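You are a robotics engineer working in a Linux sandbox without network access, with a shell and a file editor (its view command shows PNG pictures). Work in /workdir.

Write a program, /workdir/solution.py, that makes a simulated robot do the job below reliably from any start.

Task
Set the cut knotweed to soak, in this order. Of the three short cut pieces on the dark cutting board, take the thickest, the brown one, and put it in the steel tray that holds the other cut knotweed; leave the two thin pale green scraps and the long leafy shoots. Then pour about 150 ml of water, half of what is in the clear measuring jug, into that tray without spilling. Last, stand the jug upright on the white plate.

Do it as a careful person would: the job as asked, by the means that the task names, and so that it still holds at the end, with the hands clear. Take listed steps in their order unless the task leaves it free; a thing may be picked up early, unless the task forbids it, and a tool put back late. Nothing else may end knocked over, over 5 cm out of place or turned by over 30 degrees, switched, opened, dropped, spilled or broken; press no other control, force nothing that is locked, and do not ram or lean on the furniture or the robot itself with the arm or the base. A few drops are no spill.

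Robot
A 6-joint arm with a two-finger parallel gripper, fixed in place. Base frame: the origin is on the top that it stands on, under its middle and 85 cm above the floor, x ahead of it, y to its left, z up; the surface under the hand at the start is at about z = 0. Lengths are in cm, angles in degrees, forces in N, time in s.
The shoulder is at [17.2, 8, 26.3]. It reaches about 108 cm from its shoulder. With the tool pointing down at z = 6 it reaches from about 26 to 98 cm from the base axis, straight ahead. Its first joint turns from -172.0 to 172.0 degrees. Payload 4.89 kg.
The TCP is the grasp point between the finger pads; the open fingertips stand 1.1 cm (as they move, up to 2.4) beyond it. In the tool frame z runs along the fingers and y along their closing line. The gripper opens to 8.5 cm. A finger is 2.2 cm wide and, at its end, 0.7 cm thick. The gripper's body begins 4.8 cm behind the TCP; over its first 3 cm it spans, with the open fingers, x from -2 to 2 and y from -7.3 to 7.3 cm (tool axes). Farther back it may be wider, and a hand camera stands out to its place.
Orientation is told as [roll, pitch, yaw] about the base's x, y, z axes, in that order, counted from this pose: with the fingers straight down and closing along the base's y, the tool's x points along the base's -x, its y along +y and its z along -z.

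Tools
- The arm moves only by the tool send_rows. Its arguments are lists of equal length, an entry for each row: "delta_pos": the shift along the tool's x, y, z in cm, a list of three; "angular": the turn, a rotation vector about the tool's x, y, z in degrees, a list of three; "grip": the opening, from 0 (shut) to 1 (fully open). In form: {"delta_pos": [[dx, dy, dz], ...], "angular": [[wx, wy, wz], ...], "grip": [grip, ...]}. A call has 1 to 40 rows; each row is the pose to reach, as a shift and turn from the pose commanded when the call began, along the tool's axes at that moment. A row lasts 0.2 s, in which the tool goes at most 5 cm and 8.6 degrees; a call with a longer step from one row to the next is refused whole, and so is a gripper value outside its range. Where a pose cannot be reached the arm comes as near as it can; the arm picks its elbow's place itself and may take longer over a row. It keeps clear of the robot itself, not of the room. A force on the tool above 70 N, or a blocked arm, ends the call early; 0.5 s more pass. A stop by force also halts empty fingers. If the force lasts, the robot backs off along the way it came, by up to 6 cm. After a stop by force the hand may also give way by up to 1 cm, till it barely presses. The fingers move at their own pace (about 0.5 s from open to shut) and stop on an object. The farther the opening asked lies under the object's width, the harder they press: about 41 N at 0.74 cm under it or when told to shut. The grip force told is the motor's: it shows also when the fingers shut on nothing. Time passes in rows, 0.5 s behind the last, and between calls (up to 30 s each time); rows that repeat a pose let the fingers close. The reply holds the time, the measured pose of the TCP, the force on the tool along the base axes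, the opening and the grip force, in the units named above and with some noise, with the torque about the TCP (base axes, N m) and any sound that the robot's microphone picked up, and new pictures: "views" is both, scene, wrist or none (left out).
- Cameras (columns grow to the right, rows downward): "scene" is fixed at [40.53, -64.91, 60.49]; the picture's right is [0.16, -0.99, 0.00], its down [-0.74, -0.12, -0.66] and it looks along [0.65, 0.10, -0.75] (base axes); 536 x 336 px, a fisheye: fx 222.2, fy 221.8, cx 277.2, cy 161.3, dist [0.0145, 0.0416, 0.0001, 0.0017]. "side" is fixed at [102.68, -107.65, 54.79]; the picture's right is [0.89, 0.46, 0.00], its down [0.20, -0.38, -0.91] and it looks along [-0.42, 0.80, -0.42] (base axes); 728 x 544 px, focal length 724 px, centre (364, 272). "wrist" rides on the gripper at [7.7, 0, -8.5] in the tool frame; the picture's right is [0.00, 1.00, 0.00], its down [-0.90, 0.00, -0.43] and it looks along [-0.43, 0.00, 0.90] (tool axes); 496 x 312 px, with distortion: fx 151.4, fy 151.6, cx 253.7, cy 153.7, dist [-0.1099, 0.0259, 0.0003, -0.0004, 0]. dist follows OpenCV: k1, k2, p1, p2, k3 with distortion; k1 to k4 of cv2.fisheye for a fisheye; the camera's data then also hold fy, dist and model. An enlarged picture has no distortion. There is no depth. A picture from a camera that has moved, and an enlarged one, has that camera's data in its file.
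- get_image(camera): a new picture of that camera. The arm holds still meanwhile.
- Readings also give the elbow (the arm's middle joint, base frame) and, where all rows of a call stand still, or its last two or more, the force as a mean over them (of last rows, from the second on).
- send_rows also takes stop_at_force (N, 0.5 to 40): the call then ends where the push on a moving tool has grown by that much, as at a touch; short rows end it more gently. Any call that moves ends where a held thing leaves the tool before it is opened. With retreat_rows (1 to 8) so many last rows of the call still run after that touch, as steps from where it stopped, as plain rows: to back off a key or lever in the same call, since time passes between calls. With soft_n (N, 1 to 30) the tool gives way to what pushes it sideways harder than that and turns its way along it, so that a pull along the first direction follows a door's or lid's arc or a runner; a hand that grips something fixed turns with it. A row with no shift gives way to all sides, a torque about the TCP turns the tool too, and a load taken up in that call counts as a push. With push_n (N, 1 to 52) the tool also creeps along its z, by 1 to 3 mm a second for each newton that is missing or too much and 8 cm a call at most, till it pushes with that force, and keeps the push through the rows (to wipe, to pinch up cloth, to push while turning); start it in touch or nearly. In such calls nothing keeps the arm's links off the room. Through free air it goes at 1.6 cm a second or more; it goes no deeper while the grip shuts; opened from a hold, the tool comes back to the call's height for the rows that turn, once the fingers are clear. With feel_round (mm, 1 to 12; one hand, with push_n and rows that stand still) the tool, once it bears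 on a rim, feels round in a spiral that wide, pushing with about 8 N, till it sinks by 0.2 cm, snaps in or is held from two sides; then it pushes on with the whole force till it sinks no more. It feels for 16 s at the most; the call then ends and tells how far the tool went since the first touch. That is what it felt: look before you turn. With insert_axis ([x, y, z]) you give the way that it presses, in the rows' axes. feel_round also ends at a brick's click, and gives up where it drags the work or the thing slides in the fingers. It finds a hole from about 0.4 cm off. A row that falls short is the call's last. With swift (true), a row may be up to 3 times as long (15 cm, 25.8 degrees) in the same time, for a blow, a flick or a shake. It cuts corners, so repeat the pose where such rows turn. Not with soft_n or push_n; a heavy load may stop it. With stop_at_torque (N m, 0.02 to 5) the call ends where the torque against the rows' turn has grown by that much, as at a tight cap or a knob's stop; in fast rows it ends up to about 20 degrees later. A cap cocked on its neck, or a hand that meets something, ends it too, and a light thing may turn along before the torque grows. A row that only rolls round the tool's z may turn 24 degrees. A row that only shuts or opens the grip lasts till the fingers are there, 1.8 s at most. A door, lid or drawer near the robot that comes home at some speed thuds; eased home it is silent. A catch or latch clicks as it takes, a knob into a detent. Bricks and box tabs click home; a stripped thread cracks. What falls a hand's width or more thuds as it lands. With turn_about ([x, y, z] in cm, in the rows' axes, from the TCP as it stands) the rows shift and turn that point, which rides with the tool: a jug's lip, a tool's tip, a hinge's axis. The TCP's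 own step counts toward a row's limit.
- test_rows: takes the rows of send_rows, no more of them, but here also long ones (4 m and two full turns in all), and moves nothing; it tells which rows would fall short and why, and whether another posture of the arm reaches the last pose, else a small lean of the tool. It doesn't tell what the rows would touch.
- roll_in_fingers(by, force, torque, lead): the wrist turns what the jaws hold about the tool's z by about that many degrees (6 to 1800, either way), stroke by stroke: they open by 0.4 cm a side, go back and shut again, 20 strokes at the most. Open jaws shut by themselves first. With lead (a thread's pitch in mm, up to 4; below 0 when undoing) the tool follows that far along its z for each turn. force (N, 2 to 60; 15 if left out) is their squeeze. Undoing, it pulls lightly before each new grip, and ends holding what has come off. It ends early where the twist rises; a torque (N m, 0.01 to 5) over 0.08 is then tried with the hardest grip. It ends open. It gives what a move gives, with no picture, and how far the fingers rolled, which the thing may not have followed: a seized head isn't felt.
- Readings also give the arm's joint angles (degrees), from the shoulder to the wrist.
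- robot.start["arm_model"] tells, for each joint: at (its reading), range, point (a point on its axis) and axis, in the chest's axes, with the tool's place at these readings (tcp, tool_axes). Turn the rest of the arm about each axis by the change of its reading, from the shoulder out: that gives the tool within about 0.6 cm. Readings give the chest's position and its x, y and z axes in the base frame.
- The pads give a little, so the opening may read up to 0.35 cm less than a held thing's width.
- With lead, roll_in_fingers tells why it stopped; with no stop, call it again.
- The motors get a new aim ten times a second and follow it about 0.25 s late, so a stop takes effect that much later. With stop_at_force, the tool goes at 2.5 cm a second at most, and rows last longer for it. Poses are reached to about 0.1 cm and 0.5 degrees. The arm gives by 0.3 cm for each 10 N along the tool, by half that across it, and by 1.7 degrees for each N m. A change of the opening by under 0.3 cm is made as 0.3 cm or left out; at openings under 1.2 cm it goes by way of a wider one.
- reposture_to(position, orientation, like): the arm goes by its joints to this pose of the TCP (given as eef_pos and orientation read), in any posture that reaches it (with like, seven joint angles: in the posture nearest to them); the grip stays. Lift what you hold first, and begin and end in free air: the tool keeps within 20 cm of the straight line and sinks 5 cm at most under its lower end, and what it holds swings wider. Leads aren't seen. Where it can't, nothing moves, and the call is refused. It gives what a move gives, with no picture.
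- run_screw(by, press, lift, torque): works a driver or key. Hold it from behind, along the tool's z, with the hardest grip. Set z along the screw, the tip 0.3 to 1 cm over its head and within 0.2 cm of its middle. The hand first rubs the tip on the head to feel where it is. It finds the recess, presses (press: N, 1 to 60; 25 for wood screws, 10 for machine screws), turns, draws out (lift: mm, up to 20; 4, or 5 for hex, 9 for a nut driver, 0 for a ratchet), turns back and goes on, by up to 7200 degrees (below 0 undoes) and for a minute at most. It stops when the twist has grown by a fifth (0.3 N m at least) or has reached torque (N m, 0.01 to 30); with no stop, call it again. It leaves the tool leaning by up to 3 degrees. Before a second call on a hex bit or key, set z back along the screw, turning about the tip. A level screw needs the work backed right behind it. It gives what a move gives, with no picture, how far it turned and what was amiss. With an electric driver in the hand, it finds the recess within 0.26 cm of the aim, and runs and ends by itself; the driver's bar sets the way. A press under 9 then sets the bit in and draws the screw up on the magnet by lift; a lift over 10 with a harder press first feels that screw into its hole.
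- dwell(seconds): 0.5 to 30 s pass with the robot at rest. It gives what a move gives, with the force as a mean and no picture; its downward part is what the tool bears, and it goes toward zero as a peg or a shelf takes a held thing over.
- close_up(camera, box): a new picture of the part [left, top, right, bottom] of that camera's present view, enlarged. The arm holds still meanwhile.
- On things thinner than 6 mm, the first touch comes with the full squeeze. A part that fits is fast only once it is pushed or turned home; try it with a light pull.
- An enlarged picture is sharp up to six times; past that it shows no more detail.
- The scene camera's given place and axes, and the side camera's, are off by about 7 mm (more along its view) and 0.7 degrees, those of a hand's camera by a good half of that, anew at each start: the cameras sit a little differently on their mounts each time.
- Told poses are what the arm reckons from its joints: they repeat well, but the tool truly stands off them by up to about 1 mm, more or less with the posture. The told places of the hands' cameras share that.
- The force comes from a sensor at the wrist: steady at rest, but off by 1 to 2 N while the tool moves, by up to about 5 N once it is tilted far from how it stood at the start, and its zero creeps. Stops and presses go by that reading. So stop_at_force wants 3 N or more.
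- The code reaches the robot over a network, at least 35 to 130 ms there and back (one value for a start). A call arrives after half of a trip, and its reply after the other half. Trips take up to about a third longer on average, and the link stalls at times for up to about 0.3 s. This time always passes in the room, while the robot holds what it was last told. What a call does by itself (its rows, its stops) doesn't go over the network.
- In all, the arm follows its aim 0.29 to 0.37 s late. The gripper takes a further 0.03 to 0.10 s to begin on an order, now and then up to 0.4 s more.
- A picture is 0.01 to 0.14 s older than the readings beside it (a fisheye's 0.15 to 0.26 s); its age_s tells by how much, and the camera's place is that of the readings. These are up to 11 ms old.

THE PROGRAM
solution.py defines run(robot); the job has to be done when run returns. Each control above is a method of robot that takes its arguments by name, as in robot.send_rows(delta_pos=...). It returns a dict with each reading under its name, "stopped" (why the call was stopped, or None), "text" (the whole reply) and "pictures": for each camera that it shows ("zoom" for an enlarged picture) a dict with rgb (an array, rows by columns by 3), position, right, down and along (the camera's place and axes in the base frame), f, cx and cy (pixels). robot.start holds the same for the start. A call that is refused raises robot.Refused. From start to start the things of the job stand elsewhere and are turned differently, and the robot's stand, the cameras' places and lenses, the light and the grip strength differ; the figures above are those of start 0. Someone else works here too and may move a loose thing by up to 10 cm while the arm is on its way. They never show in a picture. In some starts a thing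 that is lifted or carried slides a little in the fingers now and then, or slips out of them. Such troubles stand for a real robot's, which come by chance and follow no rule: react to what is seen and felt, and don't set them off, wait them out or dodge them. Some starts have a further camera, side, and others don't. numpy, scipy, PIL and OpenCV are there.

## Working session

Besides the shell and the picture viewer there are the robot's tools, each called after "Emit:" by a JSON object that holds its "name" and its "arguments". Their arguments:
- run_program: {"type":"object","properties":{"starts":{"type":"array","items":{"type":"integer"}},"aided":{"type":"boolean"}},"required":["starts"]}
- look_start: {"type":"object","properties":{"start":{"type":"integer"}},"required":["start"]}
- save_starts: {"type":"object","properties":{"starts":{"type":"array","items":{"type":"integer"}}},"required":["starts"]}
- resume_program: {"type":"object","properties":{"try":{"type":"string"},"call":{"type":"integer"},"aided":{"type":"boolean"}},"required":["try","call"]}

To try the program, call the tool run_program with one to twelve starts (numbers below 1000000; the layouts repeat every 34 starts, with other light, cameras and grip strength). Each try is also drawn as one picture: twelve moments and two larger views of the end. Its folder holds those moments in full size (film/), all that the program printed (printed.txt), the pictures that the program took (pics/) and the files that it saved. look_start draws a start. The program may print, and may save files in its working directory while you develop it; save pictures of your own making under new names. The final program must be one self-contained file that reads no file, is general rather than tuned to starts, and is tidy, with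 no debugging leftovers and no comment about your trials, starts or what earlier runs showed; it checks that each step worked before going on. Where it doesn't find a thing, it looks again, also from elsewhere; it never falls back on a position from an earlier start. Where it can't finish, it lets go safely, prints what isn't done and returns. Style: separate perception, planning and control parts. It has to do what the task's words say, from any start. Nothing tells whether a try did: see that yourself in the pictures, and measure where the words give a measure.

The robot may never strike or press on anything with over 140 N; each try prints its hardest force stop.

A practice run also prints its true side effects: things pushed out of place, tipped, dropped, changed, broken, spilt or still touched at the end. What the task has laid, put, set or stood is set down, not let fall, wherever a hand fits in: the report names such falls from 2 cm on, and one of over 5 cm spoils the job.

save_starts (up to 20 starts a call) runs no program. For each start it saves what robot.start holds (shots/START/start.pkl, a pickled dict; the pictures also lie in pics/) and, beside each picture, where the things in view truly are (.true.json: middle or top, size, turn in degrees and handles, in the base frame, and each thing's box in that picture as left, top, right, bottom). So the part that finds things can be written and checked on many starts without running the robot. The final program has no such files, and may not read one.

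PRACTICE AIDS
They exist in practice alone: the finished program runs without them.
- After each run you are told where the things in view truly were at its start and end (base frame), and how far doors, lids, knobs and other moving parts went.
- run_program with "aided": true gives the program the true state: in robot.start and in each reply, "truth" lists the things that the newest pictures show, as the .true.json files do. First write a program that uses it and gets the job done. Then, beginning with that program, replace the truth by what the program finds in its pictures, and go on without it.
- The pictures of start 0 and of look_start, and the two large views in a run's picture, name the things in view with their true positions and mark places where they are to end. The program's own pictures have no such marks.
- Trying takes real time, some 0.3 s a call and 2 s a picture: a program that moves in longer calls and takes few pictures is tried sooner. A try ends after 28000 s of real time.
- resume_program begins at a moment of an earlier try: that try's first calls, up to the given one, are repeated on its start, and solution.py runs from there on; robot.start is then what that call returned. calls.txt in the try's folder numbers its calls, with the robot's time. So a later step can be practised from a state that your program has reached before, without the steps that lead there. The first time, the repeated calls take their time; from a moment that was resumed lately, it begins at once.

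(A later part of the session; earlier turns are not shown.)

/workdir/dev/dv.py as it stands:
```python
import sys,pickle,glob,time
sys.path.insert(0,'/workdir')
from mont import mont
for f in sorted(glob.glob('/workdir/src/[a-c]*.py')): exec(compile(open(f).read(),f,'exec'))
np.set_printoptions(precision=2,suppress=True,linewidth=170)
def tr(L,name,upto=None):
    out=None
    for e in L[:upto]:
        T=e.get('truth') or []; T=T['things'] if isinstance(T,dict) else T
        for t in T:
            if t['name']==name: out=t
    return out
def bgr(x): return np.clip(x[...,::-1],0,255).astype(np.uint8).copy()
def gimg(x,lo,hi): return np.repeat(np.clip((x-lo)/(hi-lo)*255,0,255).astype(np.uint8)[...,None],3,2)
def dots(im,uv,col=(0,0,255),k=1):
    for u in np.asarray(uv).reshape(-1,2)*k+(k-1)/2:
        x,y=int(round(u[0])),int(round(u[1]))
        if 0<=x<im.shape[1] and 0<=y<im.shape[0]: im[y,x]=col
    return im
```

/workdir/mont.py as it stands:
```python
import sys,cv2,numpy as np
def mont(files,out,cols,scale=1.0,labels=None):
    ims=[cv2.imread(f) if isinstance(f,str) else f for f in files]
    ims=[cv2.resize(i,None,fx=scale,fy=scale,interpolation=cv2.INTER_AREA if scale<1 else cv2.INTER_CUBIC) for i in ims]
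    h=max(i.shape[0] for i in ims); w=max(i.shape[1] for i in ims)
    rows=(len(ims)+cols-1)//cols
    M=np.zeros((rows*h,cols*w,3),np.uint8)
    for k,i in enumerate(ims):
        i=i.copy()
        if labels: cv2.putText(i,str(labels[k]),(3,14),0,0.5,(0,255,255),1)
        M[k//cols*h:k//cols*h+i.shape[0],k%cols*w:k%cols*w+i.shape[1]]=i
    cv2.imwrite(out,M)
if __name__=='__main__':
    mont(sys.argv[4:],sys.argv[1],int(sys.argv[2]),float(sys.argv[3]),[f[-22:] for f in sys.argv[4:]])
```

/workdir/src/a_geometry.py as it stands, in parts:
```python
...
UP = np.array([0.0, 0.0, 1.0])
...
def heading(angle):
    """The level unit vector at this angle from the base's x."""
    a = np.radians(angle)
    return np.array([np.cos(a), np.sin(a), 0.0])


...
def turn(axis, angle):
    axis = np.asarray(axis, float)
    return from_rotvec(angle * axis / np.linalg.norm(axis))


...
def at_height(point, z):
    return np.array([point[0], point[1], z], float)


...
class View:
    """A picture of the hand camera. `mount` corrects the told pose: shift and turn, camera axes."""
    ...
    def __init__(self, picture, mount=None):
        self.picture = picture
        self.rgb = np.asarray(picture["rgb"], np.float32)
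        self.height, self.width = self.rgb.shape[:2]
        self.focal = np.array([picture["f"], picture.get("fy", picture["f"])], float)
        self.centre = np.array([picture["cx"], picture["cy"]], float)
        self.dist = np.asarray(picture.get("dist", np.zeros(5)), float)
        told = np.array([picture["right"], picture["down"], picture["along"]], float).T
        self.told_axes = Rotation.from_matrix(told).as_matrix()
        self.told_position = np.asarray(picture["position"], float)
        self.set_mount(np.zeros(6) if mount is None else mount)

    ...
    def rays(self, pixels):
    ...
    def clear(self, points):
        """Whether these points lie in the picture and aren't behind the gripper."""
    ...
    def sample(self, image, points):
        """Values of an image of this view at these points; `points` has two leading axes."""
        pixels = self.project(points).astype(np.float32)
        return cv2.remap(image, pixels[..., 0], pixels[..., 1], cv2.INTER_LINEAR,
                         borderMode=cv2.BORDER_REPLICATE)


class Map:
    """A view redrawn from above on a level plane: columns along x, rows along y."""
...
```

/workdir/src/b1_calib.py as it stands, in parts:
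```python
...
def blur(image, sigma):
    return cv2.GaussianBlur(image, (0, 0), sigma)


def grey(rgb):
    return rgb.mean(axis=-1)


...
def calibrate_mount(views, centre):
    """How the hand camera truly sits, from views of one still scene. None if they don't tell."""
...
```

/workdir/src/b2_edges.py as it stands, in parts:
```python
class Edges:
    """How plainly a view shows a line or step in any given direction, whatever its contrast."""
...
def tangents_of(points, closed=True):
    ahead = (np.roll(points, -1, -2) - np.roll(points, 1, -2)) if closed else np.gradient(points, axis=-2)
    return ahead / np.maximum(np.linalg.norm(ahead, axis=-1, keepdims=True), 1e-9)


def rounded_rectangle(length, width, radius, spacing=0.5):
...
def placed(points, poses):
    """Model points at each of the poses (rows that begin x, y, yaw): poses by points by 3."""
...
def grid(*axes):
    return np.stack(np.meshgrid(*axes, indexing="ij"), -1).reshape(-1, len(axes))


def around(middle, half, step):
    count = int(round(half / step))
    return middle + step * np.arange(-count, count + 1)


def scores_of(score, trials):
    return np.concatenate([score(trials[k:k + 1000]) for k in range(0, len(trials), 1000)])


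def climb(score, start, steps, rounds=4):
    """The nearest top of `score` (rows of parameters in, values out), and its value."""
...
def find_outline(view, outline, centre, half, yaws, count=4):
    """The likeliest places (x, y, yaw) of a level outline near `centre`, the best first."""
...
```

Emit:
{"name": "run_program", "arguments": {"starts": [34,35,36,37,38,39,40,41,42,43,44,45], "aided": true}}

```text
start 34: the program ran to its end; ended at 45 s after 26 calls; force stops 0; side effects: none; picture: runs/010_start34/film.png
truly, at the start (base frame, cm): knotweed piece middle [71.9, -26.2, 2.6], turned -68.0 degrees; steel tray middle [75.5, 0.5, 2.6], turned -52.0 degrees; measuring jug middle [71.5, -68.4, 7.3], turned -130.0 degrees; side plate middle [42.2, -41.0, 1.0], turned 87.0 degrees; leafy tip of the slender knotweed shoot middle [55.6, -1.1, 3.4], turned 159.0 degrees; leafy tip of the stout knotweed shoot middle [51.6, 2.6, 2.8], turned 134.0 degrees; sixth length of the stout knotweed shoot middle [55.0, -1.8, 2.6], turned 136.0 degrees; fifth length of the split knotweed shoot middle [58.0, 4.2, 2.4], turned 113.0 degrees; leafy tip of the split knotweed shoot middle [56.7, 8.6, 2.9], turned 112.0 degrees; fourth length of the split knotweed shoot middle [59.8, 1.2, 2.5], turned 123.0 degrees; sixth length of the slender knotweed shoot middle [58.7, -2.9, 2.6], turned 152.0 degrees; fifth length of the stout knotweed shoot middle [58.5, -5.1, 2.7], turned 140.0 degrees; third length of the split knotweed shoot middle [63.4, -3.4, 2.6], turned 131.0 degrees; fourth length of the slender knotweed shoot middle [62.5, -6.3, 2.5], turned 135.0 degrees; fourth length of the stout knotweed shoot middle [61.9, -8.3, 2.8], turned 133.0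 degrees; third length of the slender knotweed shoot middle [65.6, -9.8, 2.6], turned 130.0 degrees
truly, at the end (base frame, cm): knotweed piece middle [71.9, -26.2, 2.6], turned -68.0 degrees; steel tray middle [75.5, 0.5, 2.6], turned -52.0 degrees; measuring jug middle [71.5, -68.4, 7.3], turned -130.0 degrees; side plate middle [42.2, -41.0, 1.0], turned 87.0 degrees; induction plate heat dial middle [97.1, -68.3, 3.7], turned to 210.0 degrees (shut 210.0, open 0.0)
truly, parts that move: induction plate heat dial turns from 210 (shut) to 0 (open) degrees: 210 at the start, 210 to 210 on the way, 210 at the end

start 35: the program ran to its end; ended at 44 s after 26 calls; force stops 0; side effects: none; picture: runs/010_start35/film.png
truly, at the start (base frame, cm): knotweed piece middle [67.0, -33.4, 2.6], turned -70.0 degrees; steel tray middle [79.0, -3.1, 2.6], turned -53.0 degrees; measuring jug middle [68.6, -70.8, 7.3], turned -46.0 degrees; side plate middle [38.5, -37.0, 1.0], turned -158.0 degrees; leafy tip of the slender knotweed shoot middle [59.1, -4.7, 3.4], turned 159.0 degrees; fourth length of the split knotweed shoot middle [63.3, -2.4, 2.5], turned 123.0 degrees; fifth length of the split knotweed shoot middle [61.6, 0.6, 2.4], turned 113.0 degrees; sixth length of the slender knotweed shoot middle [62.3, -6.5, 2.6], turned 152.0 degrees; third length of the split knotweed shoot middle [67.0, -7.0, 2.6], turned 131.0 degrees; fifth length of the slender knotweed shoot middle [63.9, -7.8, 2.5], turned 135.0 degrees; sixth length of the stout knotweed shoot middle [58.5, -5.4, 2.6], turned 136.0 degrees; fifth length of the stout knotweed shoot middle [62.1, -8.7, 2.7], turned 140.0 degrees; leafy tip of the split knotweed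 shoot middle [60.2, 5.1, 2.9], turned 112.0 degrees; fourth length of the slender knotweed shoot middle [66.0, -9.9, 2.5], turned 135.0 degrees; leafy tip of the stout knotweed shoot middle [55.1, -1.0, 2.8], turned 134.0 degrees; fourth length of the stout knotweed shoot middle [65.5, -11.8, 2.8], turned 133.0 degrees
truly, at the end (base frame, cm): knotweed piece middle [67.0, -33.4, 2.6], turned -70.0 degrees; steel tray middle [79.0, -3.1, 2.6], turned -53.0 degrees; measuring jug middle [68.6, -70.8, 7.3], turned -46.0 degrees; side plate middle [38.5, -37.0, 1.0], turned -158.0 degrees
truly, parts that move: induction plate heat dial turns from 210 (shut) to 0 (open) degrees: 210 at the start, 210 to 210 on the way, 210 at the end

start 36: the program ran to its end; ended at 45 s after 26 calls; force stops 0; side effects: none; picture: runs/010_start36/film.png
truly, at the start (base frame, cm): knotweed piece middle [52.9, -17.7, 2.6], turned 53.0 degrees; steel tray middle [82.6, -6.6, 2.6], turned -52.0 degrees; measuring jug middle [81.8, -69.4, 7.3], turned -130.0 degrees; side plate middle [60.8, -59.9, 1.0], turned 36.0 degrees; thin knotweed offcut middle [65.3, -23.9, 2.3], turned 126.0 degrees; knotweed stub middle [69.5, -25.7, 2.3], turned 143.0 degrees
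truly, at the end (base frame, cm): knotweed piece middle [52.9, -17.7, 2.6], turned 53.0 degrees; steel tray middle [82.6, -6.6, 2.6], turned -52.0 degrees; measuring jug middle [81.8, -69.4, 7.3], turned -130.0 degrees; side plate middle [60.8, -59.9, 1.0], turned 36.0 degrees; induction plate heat dial middle [104.2, -75.3, 3.7], turned to 210.0 degrees (shut 210.0, open 0.0); frying pan middle [118.3, -61.6, 10.4], turned -45.0 degrees; induction plate middle [111.0, -57.2, 3.3], turned -45.0 degrees
truly, parts that move: induction plate heat dial turns from 210 (shut) to 0 (open) degrees: 210 at the start, 210 to 210 on the way, 210 at the end
strip1 unreachable [ 66. -64.  33.]
reach [-57.0, 67.4, 0.0, 1.2, 68.4, 85.1, -95.9]
jug2 unreachable [ 78. -64.  32.]

start 37: the program ran to its end; ended at 45 s after 26 calls; force stops 0; side effects: none; picture: runs/010_start37/film.png
truly, at the start (base frame, cm): knotweed piece middle [52.8, -13.0, 2.6], turned 124.0 degrees; steel tray middle [79.0, -3.1, 2.6], turned -53.0 degrees; measuring jug middle [73.6, -62.1, 7.3], turned -121.0 degrees; side plate middle [31.6, -31.6, 1.0], turned 165.0 degrees; thin knotweed offcut middle [61.8, -20.4, 2.3], turned 126.0 degrees; knotweed stub middle [65.9, -22.2, 2.3], turned 143.0 degrees; fifth length of the stout knotweed shoot middle [62.1, -8.7, 2.7], turned 140.0 degrees; fourth length of the stout knotweed shoot middle [65.5, -11.8, 2.8], turned 133.0 degrees; leafy tip of the slender knotweed shoot middle [59.1, -4.7, 3.4], turned 159.0 degrees; cutting board middle [64.4, -14.2, 1.0], turned -51.0 degrees; third length of the stout knotweed shoot middle [68.8, -15.7, 2.8], turned 130.0 degrees; sixth length of the stout knotweed shoot middle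 [58.5, -5.4, 2.6], turned 136.0 degrees; sixth length of the slender knotweed shoot middle [62.3, -6.5, 2.6], turned 152.0 degrees; fourth length of the slender knotweed shoot middle [66.0, -9.9, 2.5], turned 135.0 degrees; fifth length of the slender knotweed shoot middle [63.9, -7.8, 2.5], turned 135.0 degrees; second length of the stout knotweed shoot middle [72.1, -19.9, 2.8], turned 127.0 degrees
truly, at the end (base frame, cm): knotweed piece middle [52.8, -13.0, 2.6], turned 124.0 degrees; steel tray middle [79.0, -3.1, 2.6], turned -53.0 degrees; measuring jug middle [73.6, -62.1, 7.3], turned -121.0 degrees; side plate middle [31.6, -31.6, 1.0], turned 165.0 degrees; butt end of the stout knotweed shoot middle [77.3, -25.1, 2.8], turned 141.0 degrees; induction plate heat dial middle [100.6, -71.9, 3.7], turned to 210.0 degrees (shut 210.0, open 0.0); butt end of the slender knotweed shoot middle [78.6, -23.7, 2.8], turned 140.0 degrees
truly, parts that move: kitchen scale tare button slides from 0 (shut) to 2 (open) mm: -0 at the start, -0 to -0 on the way, -0 at the end; induction plate heat dial turns from 210 (shut) to 0 (open) degrees: 210 at the start, 210 to 210 on the way, 210 at the end

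start 38: the program ran to its end; ended at 45 s after 26 calls; force stops 0; side effects: none; picture: runs/010_start38/film.png
truly, at the start (base frame, cm): knotweed piece middle [68.7, -35.5, 2.6], turned -4.0 degrees; steel tray middle [82.6, -6.6, 2.6], turned -52.0 degrees; measuring jug middle [65.4, -64.8, 7.3], turned -25.0 degrees; side plate middle [46.8, -48.7, 1.0], turned 68.0 degrees; leafy tip of the stout knotweed shoot middle [58.7, -4.5, 2.8], turned 134.0 degrees; leafy tip of the slender knotweed shoot middle [62.7, -8.2, 3.4], turned 159.0 degrees; sixth length of the stout knotweed shoot middle [62.0, -8.9, 2.6], turned 136.0 degrees; fifth length of the split knotweed shoot middle [65.1, -2.9, 2.4], turned 113.0 degrees; leafy tip of the split knotweed shoot middle [63.8, 1.6, 2.9], turned 112.0 degrees; sixth length of the slender knotweed shoot middle [65.8, -10.0, 2.6], turned 152.0 degrees; fifth length of the stout knotweed shoot middle [65.6, -12.2, 2.7], turned 140.0 degrees; fourth length of the split knotweed shoot middle [66.9, -5.9, 2.5], turned 123.0 degrees; fifth length of the slender knotweed shoot middle [67.5, -11.3, 2.5], turned 135.0 degrees; third length of the split knotweed shoot middle [70.5, -10.5, 2.6], turned 131.0 degrees; fourth length of the slender knotweed shoot middle [69.6, -13.4, 2.5], turned 135.0 degrees; fourth length of the stout knotweed shoot middle [69.0, -15.3, 2.8], turned 133.0 degrees
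truly, at the end (base frame, cm): knotweed piece middle [68.7, -35.5, 2.6], turned -4.0 degrees; steel tray middle [82.6, -6.6, 2.6], turned -52.0 degrees; measuring jug middle [65.4, -64.8, 7.3], turned -25.0 degrees; side plate middle [46.8, -48.7, 1.0], turned 68.0 degrees
strip1 unreachable [ 66. -64.  33.]
reach [-56.9, 67.1, 0.0, 1.8, 68.8, 85.2, -96.1]

start 39: the program ran to its end; ended at 44 s after 26 calls; force stops 0; side effects: none; picture: runs/010_start39/film.png
truly, at the start (base frame, cm): knotweed piece middle [53.7, -9.8, 2.6], turned 23.0 degrees; steel tray middle [79.0, -3.1, 2.6], turned -53.0 degrees; measuring jug middle [69.6, -59.5, 7.3], turned 119.0 degrees; side plate middle [44.9, -41.9, 1.0], turned 52.0 degrees
truly, at the end (base frame, cm): knotweed piece middle [53.7, -9.8, 2.6], turned 23.0 degrees; steel tray middle [79.0, -3.1, 2.6], turned -53.0 degrees; measuring jug middle [69.6, -59.5, 7.3], turned 119.0 degrees; side plate middle [44.9, -41.9, 1.0], turned 52.0 degrees; butt end of the stout knotweed shoot middle [77.3, -25.1, 2.8], turned 141.0 degrees; knotweed stub middle [65.9, -22.2, 2.3], turned 143.0 degrees

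start 40: the program ran to its end; ended at 45 s after 26 calls; force stops 0; side effects: none; picture: runs/010_start40/film.png
truly, at the start (base frame, cm): knotweed piece middle [71.3, -26.8, 2.6], turned -166.0 degrees; steel tray middle [75.5, 0.5, 2.6], turned -53.0 degrees; measuring jug middle [57.2, -59.6, 7.3], turned 42.0 degrees; side plate middle [36.9, -38.3, 1.0], turned 79.0 degrees; thin knotweed offcut middle [58.2, -16.9, 2.3], turned 126.0 degrees
truly, at the end (base frame, cm): knotweed piece middle [71.3, -26.8, 2.6], turned -166.0 degrees; steel tray middle [75.5, 0.5, 2.6], turned -53.0 degrees; measuring jug middle [57.2, -59.6, 7.3], turned 42.0 degrees; side plate middle [36.9, -38.3, 1.0], turned 79.0 degrees

start 41: the program ran to its end; ended at 45 s after 26 calls; force stops 0; side effects: none; picture: runs/010_start41/film.png
truly, at the start (base frame, cm): knotweed piece middle [53.1, -11.0, 2.6], turned 173.0 degrees; steel tray middle [75.5, 0.5, 2.6], turned -53.0 degrees; measuring jug middle [72.2, -68.2, 7.3], turned 145.0 degrees; side plate middle [32.2, -30.8, 1.0], turned 48.0 degrees; thin knotweed offcut middle [58.2, -16.9, 2.3], turned 126.0 degrees; knotweed stub middle [62.4, -18.6, 2.3], turned 143.0 degrees; second length of the stout knotweed shoot middle [68.5, -16.3, 2.8], turned 127.0 degrees; butt end of the stout knotweed shoot middle [73.8, -21.6, 2.8], turned 141.0 degrees; third length of the stout knotweed shoot middle [65.2, -12.1, 2.8], turned 130.0 degrees; second length of the slender knotweed shoot middle [69.7, -14.6, 2.7], turned 131.0 degrees; butt end of the slender knotweed shoot middle [75.1, -20.1, 2.8], turned 140.0 degrees; cutting board middle [60.9, -10.7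, 1.0], turned -51.0 degrees; fourth length of the stout knotweed shoot middle [61.9, -8.3, 2.8], turned 133.0 degrees; third length of the slender knotweed shoot middle [65.6, -9.8, 2.6], turned 130.0 degrees; fifth length of the stout knotweed shoot middle [58.5, -5.1, 2.7], turned 140.0 degrees; fourth length of the slender knotweed shoot middle [62.5, -6.4, 2.5], turned 135.0 degrees
truly, at the end (base frame, cm): knotweed piece middle [53.1, -11.0, 2.6], turned 173.0 degrees; steel tray middle [75.5, 0.5, 2.6], turned -53.0 degrees; measuring jug middle [72.2, -68.2, 7.3], turned 145.0 degrees; side plate middle [32.2, -30.8, 1.0], turned 48.0 degrees; induction plate heat dial middle [97.1, -68.3, 3.7], turned to 210.0 degrees (shut 210.0, open 0.0)
truly, parts that move: induction plate heat dial turns from 210 (shut) to 0 (open) degrees: 210 at the start, 210 to 210 on the way, 210 at the end

start 42: the program ran to its end; ended at 45 s after 26 calls; force stops 0; side effects: none; picture: runs/010_start42/film.png
truly, at the start (base frame, cm): knotweed piece middle [58.8, -23.8, 2.6], turned 101.0 degrees; steel tray middle [75.5, 0.5, 2.6], turned -53.0 degrees; measuring jug middle [70.5, -62.5, 7.3], turned 128.0 degrees; side plate middle [44.4, -46.2, 1.0], turned 126.0 degrees
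truly, at the end (base frame, cm): knotweed piece middle [58.8, -23.8, 2.6], turned 101.0 degrees; steel tray middle [75.5, 0.5, 2.6], turned -53.0 degrees; measuring jug middle [70.5, -62.5, 7.3], turned 128.0 degrees; side plate middle [44.4, -46.2, 1.0], turned 126.0 degrees; induction plate heat dial middle [97.1, -68.3, 3.7], turned to 210.0 degrees (shut 210.0, open 0.0)
truly, parts that move: induction plate heat dial turns from 210 (shut) to 0 (open) degrees: 210 at the start, 210 to 210 on the way, 210 at the end

start 43: the program ran to its end; ended at 44 s after 26 calls; force stops 0; side effects: none; picture: runs/010_start43/film.png
truly, at the start (base frame, cm): knotweed piece middle [72.6, -31.9, 2.6], turned -33.0 degrees; steel tray middle [82.6, -6.6, 2.6], turned -52.0 degrees; measuring jug middle [72.3, -79.1, 7.3], turned -19.0 degrees; side plate middle [45.6, -44.5, 1.0], turned -160.0 degrees; leafy tip of the stout knotweed shoot middle [58.7, -4.5, 2.8], turned 134.0 degrees; dish cloth middle [46.2, 21.5, 1.2], its own corners [[45.7, 31.4, 0.1], [53.9, 22.8, 2.3], [55.4, 17.3, 0.1], [43.9, 20.2, 1.2]], 50% lying open; leafy tip of the split knotweed shoot middle [63.8, 1.6, 2.9], turned 112.0 degrees; kitchen scale middle [28.3, 10.6, 0.9], turned -45.0 degrees; kitchen scale tare button middle [26.1, 0.6, 1.9], slid to -0.0 (shut 0.0, open 0.2); leafy tip of the slender knotweed shoot middle [62.7, -8.2, 3.4], turned 159.0 degrees; fifth length of the split knotweed shoot middle [65.1, -2.9, 2.4], turned 113.0 degrees; sixth length of the stout knotweed shoot middle [62.0, -8.9, 2.6], turned 136.0 degrees; fourth length of the split knotweed shoot middle [66.9, -5.9, 2.5], turned 123.0 degrees; sixth length of the slender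 knotweed shoot middle [65.8, -10.0, 2.6], turned 152.0 degrees; fifth length of the stout knotweed shoot middle [65.6, -12.2, 2.7], turned 140.0 degrees; food waste caddy lid middle [11.9, 25.4, 15.6], turned to -0.0 degrees (shut 0.0, open 108.0)
truly, at the end (base frame, cm): knotweed piece middle [72.6, -31.9, 2.6], turned -33.0 degrees; steel tray middle [82.6, -6.6, 2.6], turned -52.0 degrees; measuring jug middle [72.3, -79.1, 7.3], turned -19.0 degrees; side plate middle [45.6, -44.5, 1.0], turned -160.0 degrees
truly, parts that move: kitchen scale tare button slides from 0 (shut) to 2 (open) mm: -0 at the start, -0 to -0 on the way, -0 at the end; food waste caddy lid turns from 0 (shut) to 108 (open) degrees: -0 at the start, -0 to -0 on the way, -0 at the end; induction plate heat dial turns from 210 (shut) to 0 (open) degrees: 210 at the start, 210 to 210 on the way, 210 at the end
strip1 unreachable [ 66. -64.  33.]
reach [-57.0, 67.5, 0.0, 1.1, 68.3, 85.1, -95.9]
jug2 unreachable [ 67. -74.  32.]

start 44: the program ran to its end; ended at 46 s after 26 calls; force stops 0; side effects: none; picture: runs/010_start44/film.png
truly, at the start (base frame, cm): knotweed piece middle [49.8, -12.7, 2.6], turned -5.0 degrees; steel tray middle [79.0, -3.0, 2.6], turned -52.0 degrees; measuring jug middle [72.9, -76.3, 7.3], turned -105.0 degrees; side plate middle [45.8, -42.5, 1.0], turned 169.0 degrees; leafy tip of the slender knotweed shoot middle [59.1, -4.7, 3.4], turned 159.0 degrees; leafy tip of the stout knotweed shoot middle [55.1, -1.0, 2.8], turned 134.0 degrees; sixth length of the stout knotweed shoot middle [58.5, -5.4, 2.6], turned 136.0 degrees; fifth length of the stout knotweed shoot middle [62.1, -8.7, 2.7], turned 140.0 degrees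; sixth length of the slender knotweed shoot middle [62.3, -6.5, 2.6], turned 152.0 degrees; thin knotweed offcut middle [61.8, -20.4, 2.3], turned 126.0 degrees; fourth length of the stout knotweed shoot middle [65.5, -11.8, 2.8], turned 133.0 degrees; fourth length of the split knotweed shoot middle [63.3, -2.4, 2.5], turned 123.0 degrees; fifth length of the split knotweed shoot middle [61.6, 0.7, 2.4], turned 113.0 degrees; fourth length of the slender knotweed shoot middle [66.0, -9.9, 2.5], turned 135.0 degrees; cutting board middle [64.4, -14.2, 1.0], turned -51.0 degrees; third length of the split knotweed shoot middle [67.0, -7.0, 2.6], turned 131.0 degrees
truly, at the end (base frame, cm): knotweed piece middle [49.8, -12.7, 2.6], turned -5.0 degrees; steel tray middle [79.0, -3.0, 2.6], turned -52.0 degrees; measuring jug middle [72.9, -76.3, 7.3], turned -105.0 degrees; side plate middle [45.8, -42.5, 1.0], turned 169.0 degrees; induction plate heat dial middle [100.7, -71.8, 3.7], turned to 210.0 degrees (shut 210.0, open 0.0)
truly, parts that move: induction plate heat dial turns from 210 (shut) to 0 (open) degrees: 210 at the start, 210 to 210 on the way, 210 at the end

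start 45: the program ran to its end; ended at 44 s after 26 calls; force stops 0; side effects: none; picture: runs/010_start45/film.png
truly, at the start (base frame, cm): knotweed piece middle [52.0, -14.0, 2.6], turned -32.0 degrees; steel tray middle [79.0, -3.0, 2.6], turned -52.0 degrees; measuring jug middle [73.5, -57.7, 7.3], turned -43.0 degrees; side plate middle [42.2, -46.0, 1.0], turned 158.0 degrees; leafy tip of the split knotweed shoot middle [60.2, 5.1, 2.9], turned 112.0 degrees; leafy tip of the stout knotweed shoot middle [55.1, -1.0, 2.8], turned 134.0 degrees; fifth length of the split knotweed shoot middle [61.6, 0.7, 2.4], turned 113.0 degrees; dish cloth middle [42.7, 25.1, 1.2], its own corners [[42.2, 34.9, 0.1], [50.4, 26.4, 2.3], [51.9, 20.9, 0.1], [40.4, 23.7, 1.2]], 50% lying open; leafy tip of the slender knotweed shoot middle [59.1, -4.7, 3.4], turned 159.0 degrees; fourth length of the split knotweed shoot middle [63.3, -2.4, 2.5], turned 123.0 degrees; sixth length of the stout knotweed shoot middle [58.5, -5.4, 2.6], turned 136.0 degrees; sixth length of the slender knotweed shoot middle [62.3, -6.5, 2.6], turned 152.0 degrees; fifth length of the stout knotweed shoot middle [62.1, -8.7, 2.7], turned 140.0 degrees; fifth length of the slender knotweed shoot middle [63.9, -7.7, 2.5], turned 135.0 degrees; third length of the split knotweed shoot middle [67.0, -7.0, 2.6], turned 131.0 degrees; fourth length of the slender knotweed shoot middle [66.0, -9.9, 2.5], turned 135.0 degrees
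truly, at the end (base frame, cm): knotweed piece middle [52.0, -14.0, 2.6], turned -32.0 degrees; steel tray middle [79.0, -3.0, 2.6], turned -52.0 degrees; measuring jug middle [73.5, -57.7, 7.3], turned -43.0 degrees; side plate middle [42.2, -46.0, 1.0], turned 158.0 degrees; butt end of the stout knotweed shoot middle [77.3, -25.1, 2.8], turned 141.0 degrees; butt end of the slender knotweed shoot middle [78.6, -23.6, 2.8], turned 140.0 degrees; knotweed stub middle [65.9, -22.1, 2.3], turned 143.0 degrees; thin knotweed offcut middle [61.8, -20.4, 2.3], turned 126.0 degrees; second length of the stout knotweed shoot middle [72.1, -19.8, 2.8], turned 127.0 degrees
```

```bash
cd /workdir; cat >> dev/dv.py <<'E'
def load(run,s): return pickle.load(open(glob.glob(f'/workdir/runs/{run:03d}_start{s}/log.pkl')[0],'rb'))
E
cat > dev/t_cal2.py <<'E'
exec(open('/workdir/dev/dv.py').read())
MM={}
for s in range(34,46):
    L=load(10,s); E={e['name']:e for e in L}
    tray=np.array(tr(L,'steel tray')['centre']); board=tray+[-14.6,-11.2,0]
    t0=time.time()
    m=calibrate_mount([View(E[n]['pic']) for n in ('cal0','cal1','cal2','cal3','cal4','over')],board+[4,3,0])
    m2=calibrate_mount([View(E[n]['pic']) for n in ('cal4','cal1','cal2','cal3','cal0','strip0')],board+[4,3,0])
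    print(s,m,m2,round(time.time()-t0,1)); MM[s]=m
pickle.dump(MM,open('/workdir/dev/mounts10.pkl','wb'))
ims=[]
for s in (36,38):
    L=load(10,s); ims+=[bgr(e['pic']['rgb']) for e in L if e['name'] in('over','cal0','cal2','cal3','strip0','strip1')]
mont(ims,'/workdir/v/a.png',3,1.0)
E
python3 dev/t_cal2.py
```

```text
34 [-0.26 -0.07 -0.25 -0.43  0.34  0.33] [-0.19  0.05 -0.18 -0.17  0.23  0.3 ] 5.0
35 [ 0.31  0.07 -0.39 -0.4   0.28 -0.47] [ 0.37  0.21 -0.29 -0.06  0.18 -0.42] 4.9
36 [ 0.02 -0.2  -0.23 -0.45  0.14  0.31] [-0.01 -0.02 -0.22 -0.1   0.16  0.43] 5.0
37 [ 0.01 -0.1  -0.37 -0.69  0.5   0.18] [ 0.05  0.07 -0.41 -0.41  0.42  0.19] 5.0
38 [ 0.29 -0.34  0.2  -0.7   0.02 -0.3 ] [ 0.28 -0.21  0.31 -0.36  0.02 -0.21] 4.7
39 [-0.28 -0.56  0.04 -0.57  0.55  0.26] [-0.22 -0.36  0.05 -0.18  0.4   0.36] 4.9
40 [ 0.06 -0.44 -1.08 -0.14  0.7  -0.03] [ 0.13 -0.29 -1.13  0.08  0.56  0.02] 4.9
41 [-0.41  0.24 -1.13 -0.6   0.17  0.03] [-0.34  0.43 -1.04 -0.21  0.07 -0.01] 5.0
42 [-0.1  -0.3  -0.56 -0.01  0.84 -0.14] [ 0.03 -0.14 -0.64  0.2   0.62 -0.12] 4.9
43 [ 0.02 -0.58  0.32 -0.27 -0.12 -0.17] [ 0.05 -0.43  0.32  0.03 -0.2   0.02] 4.9
44 [-0.01 -0.33 -0.33 -0.45  0.31 -0.08] [ 0.04 -0.17 -0.31 -0.12  0.22 -0.05] 5.0
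45 [-0.1  -0.32 -0.45 -0.39  0.26 -0.19] [-0.03 -0.19 -0.39 -0.06  0.1  -0.09] 5.1
```

View /workdir/v/a.png

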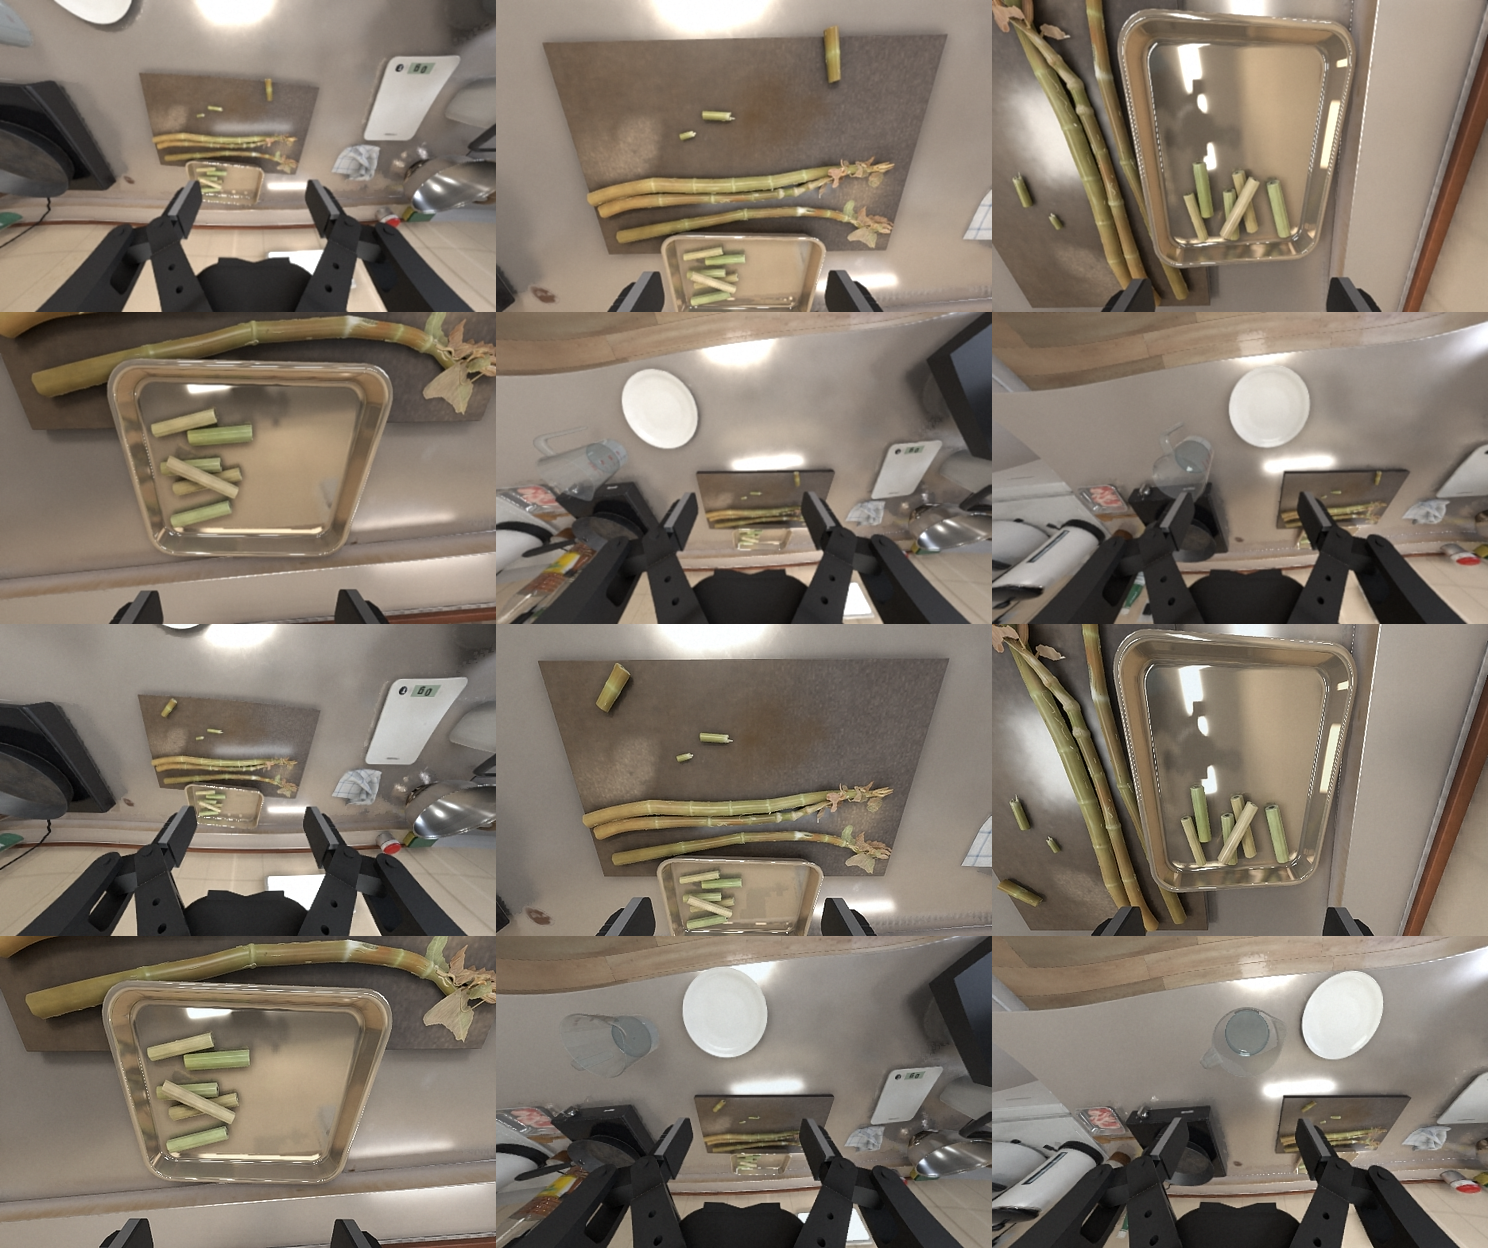

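```bash
cd /workdir; cat > /tmp/a.py <<'E'
exec(open('/workdir/dev/dv.py').read())
for s in (2,9,16):
    L=load(9,s); E={e['name']:e for e in L}
    for a,b in (('plate_raw','plate'),('jug_raw','jug1')):
        r,z=View(E[a]['pic']),View(E[b]['pic'])
        px=np.stack(np.meshgrid(np.arange(496),np.arange(312)),-1).reshape(-1,2)
        P=(z.position+30*z.rays(px)).reshape(312,496,3)
        w=grey(r.sample(r.rgb,P)); g=blur(grey(z.rgb),1.0)
        out=[]
        for sl in (np.s_[20:290,20:476],):
            M=np.eye(2,3,dtype=np.float32)
            _,M=cv2.findTransformECC(g[sl],w[sl],M,cv2.MOTION_AFFINE)
            c=M@[228,135,1]-[228,135]
            print(s,b,z.focal,z.centre,'shift zoom px',c,'scale',M[0,0].round(4),M[1,1].round(4),'k',(z.focal[0]/r.focal[0]).round(2),r.centre,np.abs(r.axes-z.axes).max().round(4))
E
python3 /tmp/a.py
```

```text
2 plate [321.7 321.7] [248.  256.2] shift zoom px [-0.39 -0.64] scale 1.005 1.0013 k 2.12 [253.7 153.7] 0.0001
2 jug1 [336.7 336.7] [248.1 252.7] shift zoom px [-0.77 -0.89] scale 0.9998 1.0022 k 2.22 [253.7 153.7] 0.0
9 plate [321.7 321.7] [248.  256.2] shift zoom px [-0.6  -0.72] scale 1.0039 1.001 k 2.12 [253.7 153.7] 0.0001
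9 jug1 [336.5 336.5] [248. 254.] shift zoom px [-0.76 -0.83] scale 0.9997 1.0004 k 2.22 [253.7 153.7] 0.0001
16 plate [321.7 321.7] [250.4 256.1] shift zoom px [-0.55 -0.57] scale 1.0036 1.0034 k 2.12 [253.7 153.7] 0.0002
16 jug1 [338.5 338.5] [249.4 253.1] shift zoom px [-0.83 -0.95] scale 1.0003 1.001 k 2.24 [253.7 153.7] 0.0001
```

```bash
cd /workdir; sed -i 's/self.centre = np.array(\[picture\["cx"\], picture\["cy"\]\], float)/self.centre = np.array([picture["cx"], picture["cy"]], float) - 0.5/' src/a_geometry.py; grep -n "self.centre =" src/a_geometry.py; python3 dev/t_cal2.py
```

```text
78:        self.centre = np.array([picture["cx"], picture["cy"]], float) - 0.5
34 [-0.21 -0.03 -0.17 -0.2   0.15  0.36] [-0.2   0.01 -0.07 -0.07  0.13  0.36] 4.6
35 [ 0.33  0.13 -0.39 -0.2   0.09 -0.32] [ 0.37  0.19 -0.24  0.04  0.05 -0.38] 4.6
36 [ 0.03 -0.17 -0.21 -0.25 -0.03  0.44] [-0.03 -0.06 -0.16 -0.04  0.08  0.42] 4.7
37 [ 0.03 -0.04 -0.31 -0.43  0.33  0.26] [ 0.04  0.02 -0.28 -0.3   0.34  0.22] 4.8
38 [ 0.31 -0.29  0.22 -0.49 -0.13 -0.25] [ 0.31 -0.22  0.37 -0.25 -0.17 -0.14] 4.9
39 [-0.25 -0.51  0.1  -0.31  0.37  0.34] [-0.22 -0.42  0.09 -0.17  0.31  0.36] 4.9
40 [ 0.08 -0.39 -1.02  0.09  0.54  0.01] [ 0.15 -0.33 -1.03  0.19  0.42  0.03] 4.8
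41 [-0.39  0.31 -1.03 -0.32  0.01  0.07] [-0.36  0.39 -0.97 -0.14 -0.05  0.07] 4.8
42 [-0.03 -0.26 -0.52  0.18  0.61 -0.08] [ 0.04 -0.15 -0.57  0.33  0.5  -0.13] 4.9
43 [ 0.06 -0.52  0.27 -0.1  -0.31 -0.07] [ 0.04 -0.46  0.36  0.08 -0.31  0.04] 4.5
44 [-0.   -0.24 -0.27 -0.16  0.17 -0.02] [ 0.05 -0.2  -0.25 -0.03  0.09 -0.01] 5.0
45 [-0.07 -0.28 -0.37 -0.14  0.06 -0.09] [-0.03 -0.17 -0.35  0.08 -0.01 -0.09] 5.1
```

```bash
cd /workdir; cat > src/b4_things.py <<'E'
def outline_score(edges, outline):
    """Scores rows of x, y, yaw by the edges that the views show along a level outline."""
    tangents = tangents_of(outline)

    def score(trials):
        points, along = placed(outline, trials), placed(tangents, trials * [0, 0, 1])
        return np.mean([edge.along(points, along).mean(1) for edge in edges], 0)
    return score


def brightness_step(views, outline, pose, margin):
    """How much brighter it is just inside an outline than just outside, as a log ratio."""
    inward = np.cross(UP, tangents_of(outline))
    rings = placed(np.stack([outline + margin * inward, outline - margin * inward]), np.array([pose] * 2))
    steps = []
    for view in views:
        inside, outside = np.log(grey(view.sample(view.rgb, rings)) + 8.0)
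        steps.extend((inside - outside)[view.clear(rings).all(0)])
    return float(np.median(steps)) if steps else 0.0


def yellowness(rgb):
    """High on knotweed; low on grey, white and reddish brown."""
    red, green, blue = np.moveaxis(np.log(rgb + 6.0), -1, 0)
    return (green - blue) - 0.5 * (red - green)


class Board:
    length, width, top = 44.0, 27.0, 1.9
    outline = rounded_rectangle(length, width, 0.3) + top * UP

    def __init__(self, pose):
        self.centre, self.yaw = at_height(pose, self.top), float(pose[2])

    def local(self, points):
        return (np.asarray(points, float) - self.centre) @ turn(UP, self.yaw)

    def outside(self, points):
        """How far these points lie outside the board's edge, 0 if over it."""
        beyond = np.abs(self.local(points)[..., :2]) - [self.length / 2, self.width / 2]
        return np.linalg.norm(np.maximum(beyond, 0), axis=-1)


def find_board(view, centre, half):
    """The dark rectangle with knotweed on it, or None."""
    score = outline_score([Edges(view)], Board.outline)
    found = []
    for guess in find_outline(view, Board.outline, centre, half, np.arange(-90, 90, 2.0), 8):
        pose, value = climb(score, guess, [0.4, 0.4, 1.0])
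        top = placed(np.c_[grid(around(0, 20, 0.5), around(0, 12, 0.5), [2.6])], pose[None])
        colour = yellowness(view.sample(view.rgb, top))
        green = np.percentile(colour, 95) - np.percentile(colour, 40)
        step = brightness_step([view], Board.outline, pose, 1.5)
        found.append((value, pose, green, step))
    return found


class Tray:
    """The steel tray. Its pose is x, y, yaw, the rim's height, and its two slopes."""

    length, width, corner, depth = 23.5, 19.6, 3.2, 2.7
    floor_length, floor_width = 19.5, 15.5
    rim = rounded_rectangle(length, width, corner)
    inner_rim = rounded_rectangle(length - 1.1, width - 1.1, corner - 0.55)

    def __init__(self, pose):
        self.pose = np.asarray(pose, float)
        self.axes = self.rotations(self.pose[None])[0]
        self.centre = at_height(pose, pose[3])

    @staticmethod
    def rotations(poses):
        return Rotation.from_euler("xyz", poses[:, [4, 5, 2]], degrees=True).as_matrix()

    def floor_point(self, x, y):
        return self.centre + self.axes @ [x, y, -self.depth]

    def local(self, points):
        return (np.asarray(points, float) - self.centre) @ self.axes

    def covers(self, points, margin=0.0):
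        local = np.abs(self.local(points))
        return (local[..., 0] < self.length / 2 + margin) & (local[..., 1] < self.width / 2 + margin)


def tray_score(edges):
    model = np.vstack([Tray.rim, Tray.inner_rim])
    tangents = np.vstack([tangents_of(Tray.rim), tangents_of(Tray.inner_rim)])

    def score(trials):
        axes = Tray.rotations(trials).transpose(0, 2, 1)
        points = model @ axes + trials[:, None, [0, 1, 3]]
        return np.mean([edge.along(points, tangents @ axes).mean(1) for edge in edges], 0)
    return score


def fit_tray(edges, guesses):
    """The best tray near any of the level guesses (x, y, yaw), and its evidence."""
    score = tray_score(edges)
    tops = []
    for x, y, yaw in guesses:
        trials = grid(around(x, 1.2, 0.6), around(y, 1.2, 0.6), around(yaw, 2.0, 2.0),
                      [2.8, 3.4, 4.0], [-8.0, -4.0, 0.0, 4.0, 8.0], [0.0])
        values = scores_of(score, trials)
        tops += [climb(score, trials[k], [0.3, 0.3, 1.0, 0.3, 2.0, 2.0], 3) for k in np.argsort(-values)[:2]]
    pose, value = max(tops, key=lambda top: top[1])
    return Tray(pose), value
E
cat > /tmp/a.py <<'E'
exec(open('/workdir/dev/dv.py').read())
MM=pickle.load(open('/workdir/dev/mounts10.pkl','rb'))
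for s in range(34,46):
    L=load(10,s); E={e['name']:e for e in L}
    tray=np.array(tr(L,'steel tray')['centre']); board=tray+[-14.6,-11.2,0]
    t0=time.time()
    f=find_board(View(E['over']['pic']),62*heading(-15),50)
    f.sort(key=lambda x:-x[0])
    print(s,(f[0][1]-[*board[:2],-51]),[(round(a,2),round(float(c),2),round(d,2)) for a,b,c,d in f[:3]],round(time.time()-t0,1))
    t0=time.time()
    v=View(E['over']['pic'])
    g=find_outline(v,Tray.rim+4*UP,board,40,np.arange(-90,90,3.0),4)
    print('   tray guess',[(x-[*tray[:2],-52.4]).round(1).tolist() for x in g[:2]])
    T,val=fit_tray([Edges(View(E[n]['pic'],MM[s])) for n in('cal2','cal3')],g)
    print('   ',T.pose-[*tray[:2],-52.4,0,0,0],round(val,2),round(time.time()-t0,1))
E
python3 /tmp/a.py
```

```text
34 [-0.91 -0.6   0.75] [(0.48, 0.26, -0.38), (0.39, 0.22, -0.36), (0.34, 0.28, -0.03)] 0.6
   tray guess [[1.0, 0.8, 1.4], [-12.2, -21.6, 1.4]]
    [ 0.03  0.2  -0.1   4.   -7.5  -0.5 ] 0.57 1.1
35 [ 0.14 -0.4   0.12] [(0.58, 0.25, -0.35), (0.41, 0.23, -0.36), (0.39, 0.27, -0.09)] 0.6
   tray guess [[1.4, -0.4, 1.4], [-12.2, -22.0, 1.4]]
    [ 0.05 -0.03 -0.1   4.15 -7.5  -0.5 ] 0.58 1.1
36 [-0.11  0.    0.75] [(0.59, 0.25, -0.35), (0.37, 0.24, -0.37), (0.37, 0.27, -0.08)] 0.6
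   tray guess [[1.0, 0.4, 1.4], [-12.6, -21.2, 1.4]]
    [-0.12  0.1  -0.1   4.08 -8.   -1.  ] 0.57 1.1
37 [-0.11 -0.45  1.12] [(0.54, 0.26, -0.31), (0.39, 0.24, -0.35), (0.36, 0.28, -0.08)] 0.6
   tray guess [[1.0, -0.4, 1.4], [-12.2, -21.6, 1.4]]
    [-0.05  0.05 -0.1   3.7  -7.   -1.  ] 0.49 1.2
38 [-1.01 -1.    0.12] [(0.5, 0.26, -0.39), (0.36, 0.23, -0.36), (0.3, 0.24, -0.04)] 0.6
   tray guess [[1.0, 0.0, 1.4], [-12.6, -22.0, 1.4]]
    [-0.2   0.15 -0.1   4.   -7.5  -2.  ] 0.54 1.1
39 [-0.61 -0.85  0.38] [(0.48, 0.26, -0.38), (0.37, 0.23, -0.41), (0.34, 0.27, -0.06)] 0.6
   tray guess [[1.8, 0.8, 1.4], [-11.8, -21.6, 1.4]]
    [ 0.    0.05 -0.1   4.08 -8.   -1.5 ] 0.58 1.2
40 [0.89 0.1  0.25] [(0.42, 0.27, -0.3), (0.37, 0.24, -0.39), (0.32, 0.24, -0.33)] 0.6
   tray guess [[1.8, 0.8, 4.4], [-11.4, -21.6, 1.4]]
    [ 0.    0.05 -0.1   3.92 -7.   -1.5 ] 0.46 1.2
41 [ 0.09 -0.25  0.38] [(0.4, 0.25, -0.34), (0.37, 0.22, -0.41), (0.33, 0.22, -0.37)] 0.7
   tray guess [[-0.6, 1.2, 1.4], [-2.6, -0.8, 1.4]]
    [-0.08  0.15 -0.1   4.   -8.   -0.5 ] 0.55 1.3
42 [0.84 0.1  0.12] [(0.53, 0.26, -0.34), (0.37, 0.23, -0.41), (0.33, 0.28, -0.07)] 0.6
   tray guess [[2.2, 1.2, 4.4], [-0.2, -1.2, 1.4]]
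    [ 0.02  0.15  0.15  4.   -8.   -1.  ] 0.56 1.2
43 [-0.96 -0.4   0.12] [(0.47, 0.26, -0.35), (0.34, 0.26, -0.07), (0.32, 0.24, -0.36)] 0.6
   tray guess [[-12.2, -21.2, 1.4], [0.6, 0.0, 1.4]]
    [ 0.    0.   -0.1   4.08 -7.5   0.  ] 0.55 1.1
44 [0.14 0.1  0.25] [(0.59, 0.26, -0.35), (0.41, 0.24, -0.36), (0.37, 0.27, -0.05)] 0.6
   tray guess [[1.4, 0.4, 1.4], [-12.2, -21.2, 1.4]]
    [-0.1   0.1  -0.1   3.93 -7.5  -1.  ] 0.57 1.1
45 [0.34 0.15 0.5 ] [(0.57, 0.26, -0.34), (0.39, 0.23, -0.38), (0.39, 0.23, -0.38)] 0.6
   tray guess [[1.4, 0.8, 4.4], [-11.8, -21.6, 1.4]]
    [ 0.12  0.05  0.15  4.08 -7.5  -1.  ] 0.56 1.2
```

```bash
cd /workdir; cat > /tmp/a.py <<'E'
exec(open('/workdir/dev/dv.py').read())
MM=pickle.load(open('/workdir/dev/mounts10.pkl','rb'))
ims=[]
for s in (35,38,41,43):
    L=load(10,s); E={e['name']:e for e in L}
    tray=np.array(tr(L,'steel tray')['centre']); board=tray+[-14.6,-11.2,0]
    m=Map(View(E['cal0']['pic'],MM[s]),board,27,2.6,7)
    y=yellowness(blur(m.rgb,0.8)); y0=np.median(y[m.seen&(Board([*board[:2],-51]).outside(m.points)==0)])
    m2=Map(View(E['cal3']['pic'],MM[s]),tray,15,2,12.6)
    y2=yellowness(blur(m2.rgb,1.2))
    ims+=[bgr(m.rgb),gimg(y-y0,-.1,0.5),bgr(m2.rgb),gimg(y2-y0,-.1,0.5)]
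mont(ims,'/workdir/v/a.png',4,1.0)
E
python3 /tmp/a.py
```

```text
(no output)
```

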